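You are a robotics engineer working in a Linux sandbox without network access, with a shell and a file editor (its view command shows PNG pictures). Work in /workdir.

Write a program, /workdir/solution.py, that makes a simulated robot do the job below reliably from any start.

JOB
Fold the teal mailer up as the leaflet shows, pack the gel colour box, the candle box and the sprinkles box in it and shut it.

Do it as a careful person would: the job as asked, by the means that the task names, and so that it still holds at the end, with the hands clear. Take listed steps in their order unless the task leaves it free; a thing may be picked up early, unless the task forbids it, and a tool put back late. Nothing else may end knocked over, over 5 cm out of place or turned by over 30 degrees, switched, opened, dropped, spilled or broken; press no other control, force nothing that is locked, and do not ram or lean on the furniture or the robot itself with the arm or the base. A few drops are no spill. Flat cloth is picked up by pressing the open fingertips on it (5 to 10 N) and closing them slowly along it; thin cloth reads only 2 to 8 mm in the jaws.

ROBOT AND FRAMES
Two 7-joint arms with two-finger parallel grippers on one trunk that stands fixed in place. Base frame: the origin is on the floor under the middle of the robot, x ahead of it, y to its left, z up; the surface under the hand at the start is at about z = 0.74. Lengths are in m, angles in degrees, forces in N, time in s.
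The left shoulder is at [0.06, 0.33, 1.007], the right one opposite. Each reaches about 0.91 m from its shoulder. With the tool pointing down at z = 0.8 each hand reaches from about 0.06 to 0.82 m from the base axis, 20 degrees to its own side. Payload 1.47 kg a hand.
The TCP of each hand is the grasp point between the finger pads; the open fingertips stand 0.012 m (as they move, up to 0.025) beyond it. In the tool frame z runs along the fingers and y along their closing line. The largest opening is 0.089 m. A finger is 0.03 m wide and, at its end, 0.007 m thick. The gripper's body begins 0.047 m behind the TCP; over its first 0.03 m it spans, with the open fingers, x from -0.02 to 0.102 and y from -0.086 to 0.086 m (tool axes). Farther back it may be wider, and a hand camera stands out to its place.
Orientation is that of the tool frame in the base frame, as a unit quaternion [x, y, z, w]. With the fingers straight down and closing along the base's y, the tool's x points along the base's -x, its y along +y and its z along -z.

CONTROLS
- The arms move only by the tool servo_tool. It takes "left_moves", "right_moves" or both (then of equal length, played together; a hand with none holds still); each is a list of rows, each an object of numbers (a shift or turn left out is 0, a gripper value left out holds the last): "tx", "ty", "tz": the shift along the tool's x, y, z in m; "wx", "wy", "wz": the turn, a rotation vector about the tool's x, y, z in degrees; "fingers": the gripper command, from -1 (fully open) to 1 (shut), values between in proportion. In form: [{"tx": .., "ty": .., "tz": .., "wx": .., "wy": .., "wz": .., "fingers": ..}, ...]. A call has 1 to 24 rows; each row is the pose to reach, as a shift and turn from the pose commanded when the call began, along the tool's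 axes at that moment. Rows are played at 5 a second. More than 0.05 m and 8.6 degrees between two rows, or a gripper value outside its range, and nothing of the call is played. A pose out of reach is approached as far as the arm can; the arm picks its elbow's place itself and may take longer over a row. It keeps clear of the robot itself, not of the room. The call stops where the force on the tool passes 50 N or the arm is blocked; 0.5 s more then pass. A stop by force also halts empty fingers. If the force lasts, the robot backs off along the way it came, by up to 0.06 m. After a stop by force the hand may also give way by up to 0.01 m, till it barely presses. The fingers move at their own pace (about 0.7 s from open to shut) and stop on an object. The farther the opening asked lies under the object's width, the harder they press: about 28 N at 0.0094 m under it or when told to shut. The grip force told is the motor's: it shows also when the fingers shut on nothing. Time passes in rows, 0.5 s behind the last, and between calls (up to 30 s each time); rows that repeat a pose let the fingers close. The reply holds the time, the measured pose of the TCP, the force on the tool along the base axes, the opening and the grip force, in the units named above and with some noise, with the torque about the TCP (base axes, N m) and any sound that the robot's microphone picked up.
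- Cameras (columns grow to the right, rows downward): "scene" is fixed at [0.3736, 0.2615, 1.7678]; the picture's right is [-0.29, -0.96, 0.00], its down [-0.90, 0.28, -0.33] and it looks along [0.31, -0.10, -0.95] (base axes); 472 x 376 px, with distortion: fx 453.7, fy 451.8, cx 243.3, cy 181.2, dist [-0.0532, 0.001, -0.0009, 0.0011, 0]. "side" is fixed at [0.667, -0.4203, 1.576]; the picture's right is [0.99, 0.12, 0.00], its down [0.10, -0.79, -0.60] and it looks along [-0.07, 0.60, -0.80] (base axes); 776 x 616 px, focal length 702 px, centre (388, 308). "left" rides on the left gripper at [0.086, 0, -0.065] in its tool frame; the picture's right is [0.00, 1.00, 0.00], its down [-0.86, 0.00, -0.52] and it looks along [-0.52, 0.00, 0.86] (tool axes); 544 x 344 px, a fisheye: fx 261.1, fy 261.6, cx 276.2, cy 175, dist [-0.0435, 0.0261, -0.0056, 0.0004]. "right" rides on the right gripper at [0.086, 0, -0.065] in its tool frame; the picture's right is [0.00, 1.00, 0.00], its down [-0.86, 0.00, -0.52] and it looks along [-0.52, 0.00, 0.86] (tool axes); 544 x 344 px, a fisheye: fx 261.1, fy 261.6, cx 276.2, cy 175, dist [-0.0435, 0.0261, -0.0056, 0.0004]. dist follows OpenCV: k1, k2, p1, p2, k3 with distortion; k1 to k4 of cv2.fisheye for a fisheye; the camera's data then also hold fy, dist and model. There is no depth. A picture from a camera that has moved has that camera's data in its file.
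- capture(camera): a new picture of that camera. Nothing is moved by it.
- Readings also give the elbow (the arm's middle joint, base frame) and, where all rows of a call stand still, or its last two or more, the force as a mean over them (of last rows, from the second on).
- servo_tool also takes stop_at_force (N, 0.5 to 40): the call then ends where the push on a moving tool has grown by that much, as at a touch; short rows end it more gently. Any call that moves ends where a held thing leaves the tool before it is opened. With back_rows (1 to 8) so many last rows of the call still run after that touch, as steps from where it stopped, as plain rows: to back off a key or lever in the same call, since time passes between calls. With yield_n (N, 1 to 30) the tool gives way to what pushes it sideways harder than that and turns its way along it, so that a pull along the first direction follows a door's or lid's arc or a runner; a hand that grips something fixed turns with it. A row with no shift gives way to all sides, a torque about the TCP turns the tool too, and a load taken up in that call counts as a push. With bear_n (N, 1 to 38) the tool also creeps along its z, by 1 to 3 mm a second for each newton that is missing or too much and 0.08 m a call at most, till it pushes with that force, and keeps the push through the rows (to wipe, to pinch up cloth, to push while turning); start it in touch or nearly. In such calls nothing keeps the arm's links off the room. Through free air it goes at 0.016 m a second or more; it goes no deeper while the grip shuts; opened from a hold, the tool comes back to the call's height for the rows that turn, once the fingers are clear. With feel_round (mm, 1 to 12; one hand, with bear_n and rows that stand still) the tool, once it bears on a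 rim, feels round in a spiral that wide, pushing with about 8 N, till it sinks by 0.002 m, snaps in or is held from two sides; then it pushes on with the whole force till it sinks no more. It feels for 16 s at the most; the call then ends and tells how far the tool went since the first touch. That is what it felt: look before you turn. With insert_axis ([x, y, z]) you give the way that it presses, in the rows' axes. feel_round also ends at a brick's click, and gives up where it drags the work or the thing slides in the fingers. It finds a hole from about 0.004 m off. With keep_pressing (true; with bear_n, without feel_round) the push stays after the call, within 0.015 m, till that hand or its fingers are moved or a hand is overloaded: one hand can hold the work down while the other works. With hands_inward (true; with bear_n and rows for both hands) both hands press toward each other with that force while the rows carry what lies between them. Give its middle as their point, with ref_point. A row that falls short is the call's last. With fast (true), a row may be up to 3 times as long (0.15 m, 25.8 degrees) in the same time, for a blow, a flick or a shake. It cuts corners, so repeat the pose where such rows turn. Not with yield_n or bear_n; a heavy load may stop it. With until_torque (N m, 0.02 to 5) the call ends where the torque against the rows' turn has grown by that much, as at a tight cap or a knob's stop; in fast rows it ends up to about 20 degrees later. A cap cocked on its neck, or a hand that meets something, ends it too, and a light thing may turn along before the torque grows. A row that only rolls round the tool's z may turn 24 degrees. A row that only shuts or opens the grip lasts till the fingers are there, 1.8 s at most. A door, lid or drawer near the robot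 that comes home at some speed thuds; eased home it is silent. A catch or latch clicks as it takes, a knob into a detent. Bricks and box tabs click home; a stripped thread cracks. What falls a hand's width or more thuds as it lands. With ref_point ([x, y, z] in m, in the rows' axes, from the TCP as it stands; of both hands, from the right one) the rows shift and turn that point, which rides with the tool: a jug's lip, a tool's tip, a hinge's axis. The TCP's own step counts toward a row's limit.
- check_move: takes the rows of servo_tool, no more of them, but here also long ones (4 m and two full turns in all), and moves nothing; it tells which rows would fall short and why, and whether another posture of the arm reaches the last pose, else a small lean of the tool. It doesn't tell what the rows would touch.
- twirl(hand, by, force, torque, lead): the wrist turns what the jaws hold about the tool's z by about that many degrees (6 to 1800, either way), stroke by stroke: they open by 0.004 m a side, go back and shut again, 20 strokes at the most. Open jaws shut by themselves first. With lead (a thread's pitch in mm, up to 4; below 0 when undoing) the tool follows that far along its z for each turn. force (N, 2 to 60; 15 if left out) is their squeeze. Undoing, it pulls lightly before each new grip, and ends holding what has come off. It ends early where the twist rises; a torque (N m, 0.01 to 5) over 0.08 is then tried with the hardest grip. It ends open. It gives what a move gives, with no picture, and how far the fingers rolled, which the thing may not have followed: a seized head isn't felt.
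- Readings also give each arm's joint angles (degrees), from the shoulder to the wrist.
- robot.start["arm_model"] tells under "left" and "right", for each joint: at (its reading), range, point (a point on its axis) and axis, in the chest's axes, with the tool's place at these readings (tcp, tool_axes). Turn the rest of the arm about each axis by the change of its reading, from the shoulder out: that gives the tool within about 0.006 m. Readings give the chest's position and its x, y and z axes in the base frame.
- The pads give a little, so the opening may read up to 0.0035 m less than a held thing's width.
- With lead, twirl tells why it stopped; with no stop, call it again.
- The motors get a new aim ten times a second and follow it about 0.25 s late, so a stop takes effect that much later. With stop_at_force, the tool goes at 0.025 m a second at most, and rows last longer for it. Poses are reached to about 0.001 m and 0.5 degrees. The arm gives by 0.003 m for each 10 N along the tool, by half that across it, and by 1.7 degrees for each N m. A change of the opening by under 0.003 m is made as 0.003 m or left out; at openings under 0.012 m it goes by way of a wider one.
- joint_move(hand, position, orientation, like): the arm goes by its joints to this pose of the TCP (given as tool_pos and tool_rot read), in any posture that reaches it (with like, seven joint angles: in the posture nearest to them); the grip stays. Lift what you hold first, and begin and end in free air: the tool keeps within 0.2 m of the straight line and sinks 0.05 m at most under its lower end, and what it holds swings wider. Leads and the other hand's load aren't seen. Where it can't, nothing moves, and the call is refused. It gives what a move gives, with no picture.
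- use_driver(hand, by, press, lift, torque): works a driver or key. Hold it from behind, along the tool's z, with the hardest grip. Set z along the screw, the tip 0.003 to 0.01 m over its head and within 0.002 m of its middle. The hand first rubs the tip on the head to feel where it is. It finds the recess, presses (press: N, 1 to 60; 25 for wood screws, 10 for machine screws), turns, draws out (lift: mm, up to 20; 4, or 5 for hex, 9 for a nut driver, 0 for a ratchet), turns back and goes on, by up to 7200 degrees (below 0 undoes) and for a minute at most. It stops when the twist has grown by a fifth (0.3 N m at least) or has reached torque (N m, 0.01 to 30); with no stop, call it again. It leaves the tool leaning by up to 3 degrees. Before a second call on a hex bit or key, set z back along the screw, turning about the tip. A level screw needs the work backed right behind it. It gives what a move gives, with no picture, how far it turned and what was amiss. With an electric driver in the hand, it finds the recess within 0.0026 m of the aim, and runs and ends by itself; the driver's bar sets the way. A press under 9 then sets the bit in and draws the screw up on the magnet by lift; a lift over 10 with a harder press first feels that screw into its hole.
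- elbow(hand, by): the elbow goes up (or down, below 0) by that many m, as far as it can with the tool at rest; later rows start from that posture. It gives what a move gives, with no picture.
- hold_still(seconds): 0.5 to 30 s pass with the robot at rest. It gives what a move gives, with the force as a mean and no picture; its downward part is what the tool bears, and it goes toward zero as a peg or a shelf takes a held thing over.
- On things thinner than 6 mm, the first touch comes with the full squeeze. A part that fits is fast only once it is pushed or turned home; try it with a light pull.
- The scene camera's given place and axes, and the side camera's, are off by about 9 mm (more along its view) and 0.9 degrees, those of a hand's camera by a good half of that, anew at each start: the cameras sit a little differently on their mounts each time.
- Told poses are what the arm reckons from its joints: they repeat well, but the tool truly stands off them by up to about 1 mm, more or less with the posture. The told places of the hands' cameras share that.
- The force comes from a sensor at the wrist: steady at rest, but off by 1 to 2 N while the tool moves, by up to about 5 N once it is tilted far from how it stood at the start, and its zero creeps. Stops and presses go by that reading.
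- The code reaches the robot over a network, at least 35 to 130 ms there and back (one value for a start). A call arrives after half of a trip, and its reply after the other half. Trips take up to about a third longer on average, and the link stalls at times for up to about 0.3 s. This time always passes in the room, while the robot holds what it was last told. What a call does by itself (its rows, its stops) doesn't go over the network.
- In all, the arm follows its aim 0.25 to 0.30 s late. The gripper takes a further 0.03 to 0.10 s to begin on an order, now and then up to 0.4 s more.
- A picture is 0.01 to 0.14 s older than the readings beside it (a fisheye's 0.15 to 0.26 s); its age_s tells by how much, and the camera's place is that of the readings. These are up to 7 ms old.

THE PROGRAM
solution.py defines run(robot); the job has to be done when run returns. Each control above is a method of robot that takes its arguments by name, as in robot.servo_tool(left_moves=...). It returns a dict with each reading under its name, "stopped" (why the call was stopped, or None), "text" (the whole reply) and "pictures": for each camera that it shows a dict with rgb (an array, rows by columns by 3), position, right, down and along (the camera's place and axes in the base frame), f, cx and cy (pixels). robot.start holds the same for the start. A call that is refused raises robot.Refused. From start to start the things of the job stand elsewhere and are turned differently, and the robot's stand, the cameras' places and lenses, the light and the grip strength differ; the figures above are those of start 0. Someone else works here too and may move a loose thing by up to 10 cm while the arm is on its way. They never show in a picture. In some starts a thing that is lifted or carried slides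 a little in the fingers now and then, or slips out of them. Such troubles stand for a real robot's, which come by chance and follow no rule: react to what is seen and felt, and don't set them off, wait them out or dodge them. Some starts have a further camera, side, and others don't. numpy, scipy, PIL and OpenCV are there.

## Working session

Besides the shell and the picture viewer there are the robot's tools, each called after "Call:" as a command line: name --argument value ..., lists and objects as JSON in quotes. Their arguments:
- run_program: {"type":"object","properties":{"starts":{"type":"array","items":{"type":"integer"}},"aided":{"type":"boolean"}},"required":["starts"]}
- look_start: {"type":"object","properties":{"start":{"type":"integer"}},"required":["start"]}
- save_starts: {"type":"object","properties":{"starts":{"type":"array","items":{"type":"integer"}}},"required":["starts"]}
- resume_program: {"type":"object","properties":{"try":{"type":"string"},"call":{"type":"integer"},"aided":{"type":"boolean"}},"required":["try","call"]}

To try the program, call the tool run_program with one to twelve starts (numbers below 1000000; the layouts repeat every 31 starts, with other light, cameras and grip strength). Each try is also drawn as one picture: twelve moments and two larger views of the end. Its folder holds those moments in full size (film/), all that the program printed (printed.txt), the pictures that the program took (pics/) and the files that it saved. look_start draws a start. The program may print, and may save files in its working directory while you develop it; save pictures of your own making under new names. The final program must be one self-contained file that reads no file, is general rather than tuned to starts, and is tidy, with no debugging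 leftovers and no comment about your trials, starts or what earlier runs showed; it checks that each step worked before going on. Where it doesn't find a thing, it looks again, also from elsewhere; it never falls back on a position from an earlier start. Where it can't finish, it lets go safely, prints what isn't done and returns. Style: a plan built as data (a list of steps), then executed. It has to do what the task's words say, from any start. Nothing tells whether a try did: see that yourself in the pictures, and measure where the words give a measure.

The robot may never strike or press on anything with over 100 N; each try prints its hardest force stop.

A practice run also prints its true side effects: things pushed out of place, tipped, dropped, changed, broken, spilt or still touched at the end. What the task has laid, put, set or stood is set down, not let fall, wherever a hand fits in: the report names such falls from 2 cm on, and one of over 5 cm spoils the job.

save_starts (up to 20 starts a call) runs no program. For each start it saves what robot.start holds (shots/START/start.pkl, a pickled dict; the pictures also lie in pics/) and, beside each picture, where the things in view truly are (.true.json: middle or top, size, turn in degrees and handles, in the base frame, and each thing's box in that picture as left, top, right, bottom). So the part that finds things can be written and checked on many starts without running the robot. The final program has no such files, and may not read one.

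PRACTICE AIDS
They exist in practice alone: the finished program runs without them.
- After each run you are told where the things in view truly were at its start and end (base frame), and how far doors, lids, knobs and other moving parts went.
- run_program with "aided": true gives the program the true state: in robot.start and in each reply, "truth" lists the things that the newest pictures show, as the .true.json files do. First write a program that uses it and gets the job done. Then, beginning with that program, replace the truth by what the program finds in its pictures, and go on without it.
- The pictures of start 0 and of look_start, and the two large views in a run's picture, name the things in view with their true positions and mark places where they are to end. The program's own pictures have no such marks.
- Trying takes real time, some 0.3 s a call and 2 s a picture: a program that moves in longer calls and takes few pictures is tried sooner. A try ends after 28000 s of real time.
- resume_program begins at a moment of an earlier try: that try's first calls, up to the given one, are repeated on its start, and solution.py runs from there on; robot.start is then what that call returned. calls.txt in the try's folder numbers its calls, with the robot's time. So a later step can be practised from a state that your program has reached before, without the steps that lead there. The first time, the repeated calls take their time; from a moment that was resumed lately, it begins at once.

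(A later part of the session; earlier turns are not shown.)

```bash
cd /workdir; ls; ls src; wc -l src/*.py; cat src/mk; cat src/rs
```

```text
dev
pics
runs
shots
solution.py
src
start0
v
a_core.py
b_1model.py
b_2vision.py
c_job.py
clear.py
d_dev.py
dv
e_truth.py
edit.py
fake.py
jl
last
lg
mk
mos
rs
sm
vlib.py
x.py
  262 src/a_core.py
  103 src/b_1model.py
  166 src/b_2vision.py
  456 src/c_job.py
   84 src/clear.py
   71 src/d_dev.py
   36 src/e_truth.py
   10 src/edit.py
   81 src/fake.py
   22 src/vlib.py
   10 src/x.py
 1301 total
#!/bin/bash
# usage: mk "args of dev_run"
cd /workdir/src; cat a_core.py $(ls b_*.py 2>/dev/null) c_job.py ../dev/model0.py d_dev.py e_truth.py > ../solution.py; echo "def run(robot): dev_run(robot,$1)" >> ../solution.py
#!/usr/bin/env python3
# usage: rs rundir call first last  (step names or numbers) [extra dev_run args]
import sys,pickle,os,numpy as np
run,call,first,last=sys.argv[1:5];extra=sys.argv[5:] 
D=[d for d in pickle.load(open(f'/workdir/runs/{run}/data.pkl','rb')) if d[0]>int(call)] or [pickle.load(open(f'/workdir/runs/{run}/data.pkl','rb'))[-1]]
aim={k:[np.asarray(x).tolist() for x in v] for k,v in D[0][3].items()}
os.system(f'/workdir/src/mk "{first},{last},offset={call},aim={aim},{",".join(extra)}"')
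if os.environ.get('X'): os.system('cat /workdir/src/x.py >> /workdir/solution.py')
```

```bash
cd /workdir/src; cat a_core.py b_1model.py b_2vision.py
```

```text
"""Fold the teal mailer, pack three small boxes in it and shut it.

Lengths are in mm, angles in degrees and forces in N. The mailer's frame has its origin on the
table under the middle of the floor panel, X to the right, Y toward the lid and Z up.
"""
import re
import time
from collections import namedtuple

import cv2
import numpy as np
from scipy.ndimage import map_coordinates
from scipy.optimize import least_squares
from scipy.spatial.transform import Rotation

X, Y, Z = np.eye(3)
LEFT, RIGHT = -1, 1
HAND = {LEFT: "left", RIGHT: "right"}
OPEN = 89.0
TABLE = 740.0

Pose = namedtuple("Pose", "p R width")


class Failed(Exception):
    """A step did not work."""


def require(condition, complaint):
    if not condition:
        raise Failed(complaint)


# ---------------------------------------------------------------------------------- geometry

def unit(v):
    v = np.asarray(v, float)
    return v / np.linalg.norm(v)


def rot(axis, degrees):
    return Rotation.from_rotvec(unit(axis) * np.radians(degrees)).as_matrix()


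def turn_between(A, B):
    """The rotation vector, in degrees and in A's axes, that takes A to B."""
    return Rotation.from_matrix(A.T @ B).as_rotvec(degrees=True)


def cos_sin(degrees):
    return np.cos(np.radians(degrees)), np.sin(np.radians(degrees))


def wrap(degrees, period=360):
    return (degrees + period / 2) % period - period / 2


def attitude(camera=Y, right=0.0, front=0.0):
    """Fingers down and the camera toward `camera`, then the wrist leant to the right and the front."""
    x = unit(camera)
    return rot(Y, right) @ rot(X, front) @ np.stack([x, np.cross(-Z, x), -Z], axis=1)


def tip_reach(width):
    """How far the fingertips stand beyond the TCP at this opening."""
    return np.sqrt(55.0 ** 2 - (width / 2 - 9) ** 2) - 30.04


class Frame:
    """A place and heading on the table."""

    def __init__(self, x, y, yaw):
        self.origin, self.yaw, self.R = np.array([x, y, TABLE]), yaw, rot(Z, yaw)

    def to_base(self, points):
        return np.asarray(points, float) @ self.R.T + self.origin

    def to_local(self, points):
        return (np.asarray(points, float) - self.origin) @ self.R

    def pose(self, tip, R, width=0.0, finger=0, edge=0):
        """The tool pose that puts a point of the fingertips at `tip`.

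        `finger` (-1, 0, 1 along the tool's y) picks a pad or the middle between the two, and
        `edge` (along the tool's x) picks a corner of the tip or its middle.
        """
        R = self.R @ R
        return Pose(self.to_base(tip) - R @ [15.5 * edge, finger * width / 2, tip_reach(width)], R, width)

    def touching(self, point, normal, R):
        """The tool pose in which the shut fingertips touch the card at `point`, from the side of `normal`."""
        reach = CARD / 2 + 15.5 * abs(normal @ R[:, 0]) + 7 * abs(normal @ R[:, 1])
        return self.pose(point + reach * normal, R)

    def turned(self, pose, pivot, axis, degrees):
        """`pose` carried round an axis of this frame."""
        Q, pivot = rot(self.R @ axis, degrees), self.to_base(pivot)
        return Pose(pivot + Q @ (pose.p - pivot), Q @ pose.R, pose.width)

    def carried(self, pose, other):
        """`pose` as it stands once this frame has been moved onto `other`."""
        return Pose(other.to_base(self.to_local(pose.p)), other.R @ self.R.T @ pose.R, pose.width)


BASE = Frame(0, 0, 0)


def shifted(pose, by, width=None):
    return Pose(pose.p + by, pose.R, pose.width if width is None else width)


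def backed(pose, distance):
    return shifted(pose, -distance * pose.R[:, 2])


# -------------------------------------------------------------------------------------- arms

class Chain:
    """The kinematics of one arm, from the model that the robot gives."""

    def __init__(self, start, hand):
        model = start["arm_model"][hand]
        chest, at = np.array(start["chest axes"]), np.array(start["chest position"])
        self.q0 = np.array(model["at"])
        self.low, self.high = np.array(model["range"]).T
        self.points = (np.array(model["point"]) @ chest + at) * 1000
        self.axes = np.array([unit(a @ chest) for a in np.array(model["axis"])])
        self.p0 = (np.array(model["tcp"]) @ chest + at) * 1000
        self.R0 = Rotation.from_quat(start[hand + "_tool_rot"]).as_matrix()

    def forward(self, q):
        """The tool's place and axes, and how its place and turn follow each joint."""
        R, t, points, axes = np.eye(3), np.zeros(3), [], []
        turns = Rotation.from_rotvec(self.axes * np.radians(q - self.q0)[:, None]).as_matrix()
        for axis, point, Q in zip(self.axes, self.points, turns):
            points.append(R @ point + t)
            axes.append(R @ axis)
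            t, R = t + R @ (point - Q @ point), R @ Q
        p = R @ self.p0 + t
        return p, R @ self.R0, np.cross(axes, p - points).T, np.array(axes).T

    def solve(self, pose, q, rounds=60, elbow_up=0.05):
        """Joint angles for `pose` from the guess `q`, and by how much they miss it."""
        for _ in range(rounds):
            p, R, moves, turns = self.forward(q)
            error = np.r_[(pose.p - p) / 1000, 0.3 * Rotation.from_matrix(pose.R @ R.T).as_rotvec()]
            J = np.r_[moves / 1000, 0.3 * turns, elbow_up * np.eye(7)[2:3]]
            wanted = np.r_[error, -elbow_up * np.radians(q[2])]
            change = np.degrees(np.linalg.solve(J.T @ J + 1e-4 * np.eye(7), J.T @ wanted))
            if np.abs(change).max() < 0.01:
                break
            q = q + change * min(1, 15 / np.abs(change).max())
        return q, np.linalg.norm(error) * 1000

    def posture(self, pose):
        """The plain elbow-up posture for `pose`, and by how much it misses it."""
        wrist = backed(pose, 250).p - self.points[0]
        q = np.array([np.degrees(np.arctan2(wrist[1], wrist[0])) * self.axes[0, 2], 10, 0, 110, 0, 60, 0])
        R = self.forward(q)[1]
        roll = np.degrees(np.arctan2(R[:, 1] @ pose.R[:, 0], R[:, 0] @ pose.R[:, 0]))
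        q[6] = roll * np.sign(self.axes[6] @ self.R0[:, 2])
        q, miss = self.solve(pose, q)
        q[::2] = wrap(q[::2])
        return q, miss


class Arms:
    """Both arms, driven through lists of poses in the base frame."""

    def __init__(self, robot):
        self.robot, self.reading = robot, robot.start
        self.chain = {side: Chain(robot.start, name) for side, name in HAND.items()}
        self.aim = {side: self.measured(side) for side in HAND}
        self.zero = {side: np.zeros(3) for side in HAND}
        self.heard = ""

    def read(self, side, what):
        return np.array(self.reading[f"{HAND[side]}_{what}"], float)

    def width(self, side):
        return float(self.read(side, "grip_width")) * 1000

    def measured(self, side):
        R = Rotation.from_quat(self.read(side, "tool_rot")).as_matrix()
        return Pose(self.read(side, "tool_pos") * 1000, R, self.width(side))

    def take_aim_from_readings(self, side):
        self.aim[side] = self.measured(side)._replace(width=self.aim[side].width)

    def tare(self, side):
        self.zero[side] = self.read(side, "force")

    def force(self, side):
        return self.read(side, "force") - self.zero[side]

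    def row(self, side, pose):
        aim = self.aim[side]
        values = np.r_[aim.R.T @ (pose.p - aim.p) / 1000, turn_between(aim.R, pose.R),
                       np.clip(1 - 2 * pose.width / OPEN, -1, 1)]
        return dict(zip(("tx", "ty", "tz", "wx", "wy", "wz", "fingers"), map(float, values)))

    def subdivide(self, ways, step, turn):
        """Paths of equal length through each hand's poses, in rows of at most `step` and `turn`."""
        paths = {side: [self.aim[side]] for side in ways}
        for i in range(max(map(len, ways.values()))):
            legs = {side: (paths[side][-1], way[min(i, len(way) - 1)]) for side, way in ways.items()}
            rows = max(max(np.linalg.norm(b.p - a.p) / step, np.linalg.norm(turn_between(a.R, b.R)) / turn)
                       for a, b in legs.values())
            for side, (a, b) in legs.items():
                twist = turn_between(a.R, b.R)
                for f in np.linspace(0, 1, max(1, int(np.ceil(rows - 1e-6))) + 1)[1:]:
                    R = a.R @ Rotation.from_rotvec(twist * f, degrees=True).as_matrix()
                    paths[side].append(Pose(a.p + f * (b.p - a.p), R, a.width + f * (b.width - a.width)))
        return {side: path[1:] for side, path in paths.items()}

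    def move(self, ways, step=48.0, turn=8.4, carrying=False):
        """Take each hand in `ways` through its pose or list of poses, all in time with each other.

        Card that slides off the fingers stops a call as a lost load does; unless `carrying`, the move goes on.
        """
        ways = {side: way if isinstance(way, list) else [way] for side, way in ways.items()}
        while all(ways.values()):
            paths = self.subdivide(ways, step, turn)
            self.reading = self.robot.servo_tool(
                **{HAND[side] + "_moves": [self.row(side, pose) for pose in path[:20]] for side, path in paths.items()})
            self.heard += self.reading["text"]
            self.aim.update({side: path[:20][-1] for side, path in paths.items()})
            stopped, played = self.reading["stopped"], 20
            if stopped or "out of reach" in self.reading["text"]:
                for side in HAND if stopped else ways:
                    self.take_aim_from_readings(side)
                slid_off = re.search(r"row (\d+).*held thing left", stopped or "")
                require(slid_off and not carrying, stopped or "a pose is out of reach")
                played = int(slid_off.group(1)) - 1
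            ways = {side: path[played:] for side, path in paths.items()}

    def feel(self, side, pose, force):
        """Go slowly toward `pose`, and tell whether the hand met this force on the way."""
        rows = [self.row(side, between) for between in self.subdivide({side: [pose]}, 3, 3)[side]]
        self.reading = self.robot.servo_tool(**{HAND[side] + "_moves": rows}, stop_at_force=force)
        self.heard += self.reading["text"]
        self.aim[side] = pose
        for side in HAND if self.reading["stopped"] else ():
            self.take_aim_from_readings(side)
        return bool(self.reading["stopped"])

    def travel(self, side, pose):
        """Go to a pose in free air by the joints, ending in the plain posture."""
        chain = self.chain[side]
        like = np.clip(chain.posture(pose)[0], chain.low, chain.high)
        try:
            self.reading = self.robot.joint_move(
                hand=HAND[side], position=(pose.p / 1000).tolist(),
                orientation=Rotation.from_matrix(pose.R).as_quat().tolist(), like=like.tolist())
        except self.robot.Refused:
            self.move({side: pose})
            return
        self.take_aim_from_readings(side)
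        require(not self.reading["stopped"], self.reading["stopped"])

    def picture(self, camera):
        return self.robot.capture(camera=camera)["pictures"][camera]


# ------------------------------------------------------------------------------------ mailer

FRONT, BACK = -1, 1
CARD = 3.0
HALF_LENGTH, HALF_DEPTH, HEIGHT = 108.3, 66.5, 68.3

SIZES = {"gel colour box": (95, 50, 18), "candle box": (90, 46, 19), "sprinkles box": (80, 52, 20)}

Panel = namedtuple("Panel", "parent way hinge outline")


def mirrored(half, axis):
    """An outline made of `half` and its mirror image, with coordinate `axis` turned round."""
    half = np.array(half, float)
    return np.r_[half, (half * np.where(np.arange(2) == axis, -1, 1))[::-1]]


def cutting_pattern():
    """The panels of the flat blank: what each hangs on, which way it points, its crease and outline."""
    panels = {
        "floor": Panel(None, Y, 0, mirrored([(108.3, -66.5), (108.3, 66.5)], 0)),
        ("wall", FRONT): Panel("floor", -Y, 66.5, mirrored(
            [(105, -66.5), (105, -134.3), (11, -134.3), (9, -127.5), (3.5, -123.8)], 0)),
        ("wall", BACK): Panel("floor", Y, 66.5, mirrored([(105, 66.5), (105, 134.8)], 0)),
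        "lid": Panel(("wall", BACK), Y, 134.8, mirrored([(96.5, 134.8), (96.5, 264.5)], 0)),
        "flap": Panel("lid", Y, 264.5, mirrored(
            [(93, 264.5), (93, 309), (90.7, 317.5), (84.5, 323.7), (76, 326)], 0)),
    }
    ear = np.array([(105, 132.7), (141.5, 130.5), (166.5, 117), (166.5, 74.5), (163, 70.3), (105, 70.3)])
    wing = np.array([(96.3, 137), (105, 138), (120, 146), (135, 161), (147, 178), (156, 193), (156, 237), (96.3, 258)])
    for side in (LEFT, RIGHT):
        for end in (FRONT, BACK):
            panels["ear", side, end] = Panel(("wall", end), side * X, 105, ear * [side, end])
        panels["wing", side] = Panel("lid", side * X, 96.3, wing * [side, 1])
        parent = "floor"
        for name, (x0, y0), (x1, y1) in (("outer", (108.3, 68.5), (176.2, 68.5)), ("top", (176.2, 64.5), (183.1, 64.5)),
                                         ("inner", (183.1, 64.5), (249.7, 61.5))):
            panels[name, side] = Panel(parent, side * X, x0, mirrored([(side * x0, y0), (side * x1, y1)], 1))
            parent = name, side
    return panels


PANELS = cutting_pattern()


def folded(angles):
    """For each panel, the turn and shift that take it from the flat blank to where these folds put it.

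    The angle "tilt" tips the floor up round its front crease.
    """
    def hinged(way, distance, angle):
        Q, hinge = rot(np.cross(way, Z), angle), distance * way + CARD / 2 * Z
        return Q, hinge - Q @ hinge

    R, t = hinged(Y, -HALF_DEPTH, angles.get("tilt", 0))
    lift = HEIGHT * max(0, cos_sin(angles.get("tilt", 0) - angles.get(("wall", FRONT), 0))[1])
    places = {None: (R, t + lift * Z)}
    for name, panel in PANELS.items():
        R, t = places[panel.parent]
        if angles.get(name):
            Q, shift = hinged(panel.way, panel.hinge, angles[name])
            R, t = R @ Q, t + R @ shift
        places[name] = R, t
    return places


def trace(outline, spacing):
    """Points along a closed outline, and the outline's direction at each."""
    points, ways = [], []
    for a, b in zip(outline, np.roll(outline, -1, axis=0)):
        count = int(np.linalg.norm(b - a) / spacing) + 1
        points += [a + (b - a) * (i + 0.5) / count for i in range(count)]
        ways += [unit(b - a)] * count
    return np.array(points), np.array(ways)


class Shape:
    """The edges of all panels, as points."""

    def __init__(self, spacing=7):
        traces = [trace(panel.outline, spacing) for panel in PANELS.values()]
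        self.panel = np.concatenate([[i] * len(points) for i, (points, _) in enumerate(traces)])
        points, ways = map(np.concatenate, zip(*traces))
        self.points, self.ways = np.c_[points, np.full(len(points), CARD / 2)], np.c_[ways, np.zeros(len(ways))]

    def place(self, frame, angles):
        """Where the points are, in the middle of the card, with the edge's direction and the card's normal."""
        places = folded(angles)
        R, t = (np.array([places[name][i] for name in PANELS])[self.panel] for i in (0, 1))
        return (frame.to_base(np.einsum("nij,nj->ni", R, self.points) + t),
                np.einsum("nij,nj->ni", R, self.ways) @ frame.R.T, R[:, :, 2] @ frame.R.T)

    def inside(self, angles):
        """Points spread over the faces of the panels, in the mailer's frame."""
        points = self.place(BASE, angles)[0] - BASE.origin
        middles = np.array([points[self.panel == i].mean(0) for i in range(len(PANELS))])[self.panel]
        share = np.resize([0.85, 0.7, 0.4, 0.85, 0.6], len(points))[:, None]
        return (middles + share * (points - middles))[::3]


SHAPE = Shape()


# ------------------------------------------------------------------------------------ vision

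WOOD = np.array([1.0, 0.80, 0.58])  # the tint to which every camera's picture of the table is balanced
MOUNT_DOUBT = [7, 7, 9, 0.7, 0.7, 0.7]


class View:
    """One picture, the place it was taken from, and what colour each pixel is."""

    def __init__(self, name, picture):
        self.name, self.picture = name, picture
        self.rgb = picture["rgb"].astype(np.float32)
        self.focal = np.array([picture["f"], picture.get("fy", picture["f"])])
        self.centre = np.array([picture["cx"], picture["cy"]])
        self.correct(np.zeros(6))

    def correct(self, error):
        """Allow for the camera sitting off its told place by this shift and turn, in its own axes."""
        told = Rotation.from_matrix(np.array([self.picture[axis] for axis in ("right", "down", "along")]).T)
        self.position = np.array(self.picture["position"]) * 1000 + told.apply(error[:3])
        self.axes = (told * Rotation.from_rotvec(error[3:], degrees=True)).as_matrix()

    def project(self, points):
        x, y, z = np.moveaxis((points - self.position) @ self.axes, -1, 0)
        if self.picture.get("model") == "fisheye":
            r = np.hypot(x, y) + 1e-9
            theta = np.arctan2(r, z)
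            scale = theta * np.polyval([*self.picture["dist"][::-1], 1], np.minimum(theta, 1.5) ** 2) / r
            x, y = x * scale, y * scale
        else:
            k1, k2, p1, p2, k3 = self.picture.get("dist", np.zeros(5))
            x, y = x / z, y / z
            r2 = np.minimum(x * x + y * y, 1.5)
            scale = 1 + r2 * (k1 + r2 * (k2 + r2 * k3))
            x, y = (x * scale + 2 * p1 * x * y + p2 * (r2 + 2 * x * x),
                    y * scale + p1 * (r2 + 2 * y * y) + 2 * p2 * x * y)
        return np.stack([x, y], -1) * self.focal + self.centre

    def table_tint(self):
        """The median colour of the wood in view."""
        spots = np.stack(np.meshgrid(np.arange(380, 800, 6), np.arange(-400, 600, 6), [TABLE]), -1)
        colours = sample(self.rgb, self.project(spots)).reshape(-1, 3)
        red, green, blue = colours.T
        wooden = (red > 1.1 * green) & (green > 1.15 * blue) & (blue > 25) & (red < 253)
        require(wooden.sum() > 200, f"the {self.name} camera does not show the table")
        return np.median(colours[wooden], axis=0)

    def classify(self, tint):
        """Balance the colours by the table's tint, and mark teal card and bare wood."""
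        self.balanced = cv2.GaussianBlur(self.rgb, (0, 0), 0.6) * np.float32(WOOD / tint)
        red, green, blue = np.moveaxis(self.balanced, -1, 0)
        self.contrast = green - red
        self.teal = (green > 1.25 * red + 0.015) & (blue > 1.1 * red)
        self.wood = (green < 0.9 * red) & (green > 0.68 * red) & (blue < 0.76 * red) & (blue > 0.38 * red) & (red > 0.2)


def sample(image, pixels):
    """The image's values at these pixel places, interpolated, and 0 outside it."""
    if image.ndim == 3:
        return np.stack([sample(image[..., channel], pixels) for channel in range(3)], -1)
    return map_coordinates(np.float32(image), [pixels[..., 1], pixels[..., 0]], order=1)


def facing(view, points, normals):
    """Points in the middle of the card, moved onto the face that the camera sees."""
    return points + CARD / 2 * normals * np.sign(np.sum((view.position - points) * normals, axis=1))[:, None]


def silhouette(view, frame, angles):
    """The edge points on the mailer's outline in this view: number, pixel, outward direction and pixels per mm."""
    points, ways, normals = SHAPE.place(frame, angles)
    points = facing(view, points, normals)
    pixels = view.project(points)
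    along = view.project(points + ways) - pixels
    out = along[:, ::-1] * [1, -1] / (np.linalg.norm(along, axis=1, keepdims=True) + 1e-9)
    covered = np.zeros(view.teal.shape, np.uint8)
    for i in range(len(PANELS)):
        cv2.fillPoly(covered, [np.int32(pixels[SHAPE.panel == i] * 8)], 1, shift=3)
    side = sample(covered, pixels - 2.5 * out) - sample(covered, pixels + 2.5 * out)
    in_view = np.all((pixels > 4) & (pixels < np.array(covered.shape[::-1]) - 5), axis=1)
    on = np.flatnonzero((np.abs(side) > 0.9) & in_view)
    scale = view.focal[0] / np.linalg.norm(points[on] - view.position, axis=1)
    return on, pixels[on], out[on] * np.sign(side[on])[:, None], scale


def match_edges(view, frame, angles, reach):
    """For the outline's points, the nearest place within `reach` mm where teal gives way to wood."""
    on, pixels, out, scale = silhouette(view, frame, angles)
    steps = np.arange(-60, 61)
    lines = pixels[:, None] + steps[:, None] * out[:, None]
    teal, wood = sample(view.teal, lines) > 0.5, sample(view.wood, lines) > 0.5
    beyond = np.minimum(np.arange(len(steps)) + np.int32(3.5 + CARD * scale)[:, None], len(steps) - 1)
    edges = teal & np.roll(teal, 2, axis=1) & ~np.roll(teal, -1, axis=1) & np.take_along_axis(wood, beyond, axis=1)
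    distance = np.where(edges, np.abs(steps + 0.5), np.inf)
    found = distance.min(axis=1, initial=np.inf) < np.minimum(1.5 + reach * scale, 48)
    on, out, scale = on[found], out[found], scale[found]
    rough = pixels[found] + (steps[distance[found].argmin(axis=1)] + 0.5)[:, None] * out
    across = sample(view.contrast, rough[:, None] + np.linspace(-2.5, 2.5, 11)[:, None] * out[:, None])
    share = np.clip((across - across[:, -1:]) / np.maximum(across[:, :1] - across[:, -1:], 1e-3), 0, 1)
    return on, rough + (share.sum(axis=1) / 2 - 2.75)[:, None] * out, out, scale


def agreement(views, frame, angles):
    """The share of the visible outline that the pictures bear out, and the number of points that do."""
    good = bad = 0
    for view in views:
        _, pixels, out, scale = silhouette(view, frame, angles)
        step = (1.5 + 3 * scale)[:, None] * out
        good += np.sum(sample(view.teal, pixels - step) * sample(view.wood, pixels + 1.5 * step) > 0.5)
        bad += np.sum(sample(view.wood, pixels - step) + sample(view.teal, pixels + step) > 0.5)
    return good / max(good + bad, 1), good


def fit(views, frame, angles, doubts, reach, mounts=None):
    """Fit the mailer's place and the folds named in `doubts` to its outline in the views.

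    `doubts` tells how far each value may be off. With `mounts`, the cameras' mounting errors are
    fitted as well, and updated there. The result is the frame, the folds and the doubt that is left.
    """
    names = list(doubts)
    known = {"x": frame.origin[0], "y": frame.origin[1], "yaw": frame.yaw, **angles}
    cameras = list(mounts or ())
    prior = np.r_[[known.get(name, 0) for name in names], np.zeros(6 * len(cameras))]
    spread = np.concatenate([list(doubts.values())] + [MOUNT_DOUBT] * len(cameras))
    values = np.concatenate([prior[:len(names)]] + [mounts[camera] for camera in cameras])

    def unpack(values):
        for i, camera in enumerate(cameras):
            mounts[camera] = values[len(names) + 6 * i:][:6]
        for view in views if cameras else ():
            view.correct(mounts[view.name])
        state = {**known, **dict(zip(names, values))}
        return Frame(state.pop("x"), state.pop("y"), state.pop("yaw")), state

    def misses(values, matches):
        points, _, normals = SHAPE.place(*unpack(values))
        return np.concatenate([
            np.sum((view.project(facing(view, points[on], normals[on])) - edge) * out, axis=1) / np.hypot(0.5, 0.6 * scale)
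            for view, (on, edge, out, scale) in zip(views, matches)])

    for span in np.r_[reach, np.geomspace(reach, 2, 8), 2]:
        matches = [match_edges(view, *unpack(values), span) for view in views]
        miss = misses(values, matches)
        slopes = np.array([misses(values + 0.05 * step, matches) - miss for step in np.eye(len(values))]).T / 0.05
        change = np.zeros(len(values))
        for _ in range(4):
            weights = 0.25 / (1 + ((miss + slopes @ change) / (0.5 * span + 0.5)) ** 2)
            covariance = np.linalg.inv(slopes.T * weights @ slopes + np.diag(spread ** -2.0))
            change = covariance @ ((prior - values) / spread ** 2 - slopes.T @ (weights * miss))
        values = values + change
    return *unpack(values), dict(zip(names, np.sqrt(np.diag(covariance))))


def search(views, frame, angles, distance, turn):
    """The place within this distance and turn of `frame` where the mailer best covers the teal in the views."""
    inside = SHAPE.inside(angles)
    shifts = np.stack(np.meshgrid(*[np.linspace(-distance, distance, 25)] * 2, [0]), -1).reshape(-1, 1, 3)
    merits = [np.float32(view.teal) - view.wood for view in views]
    options = []
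    for yaw in frame.yaw + np.arange(-turn, turn + 1, 6):
        points = Frame(*frame.origin[:2], yaw).to_base(inside) + shifts
        score = sum(sample(merit, view.project(points)).mean(axis=1) for view, merit in zip(views, merits))
        options.append((score.max(), *(frame.origin + shifts[score.argmax(), 0])[:2], yaw))
    return Frame(*max(options)[1:])
```

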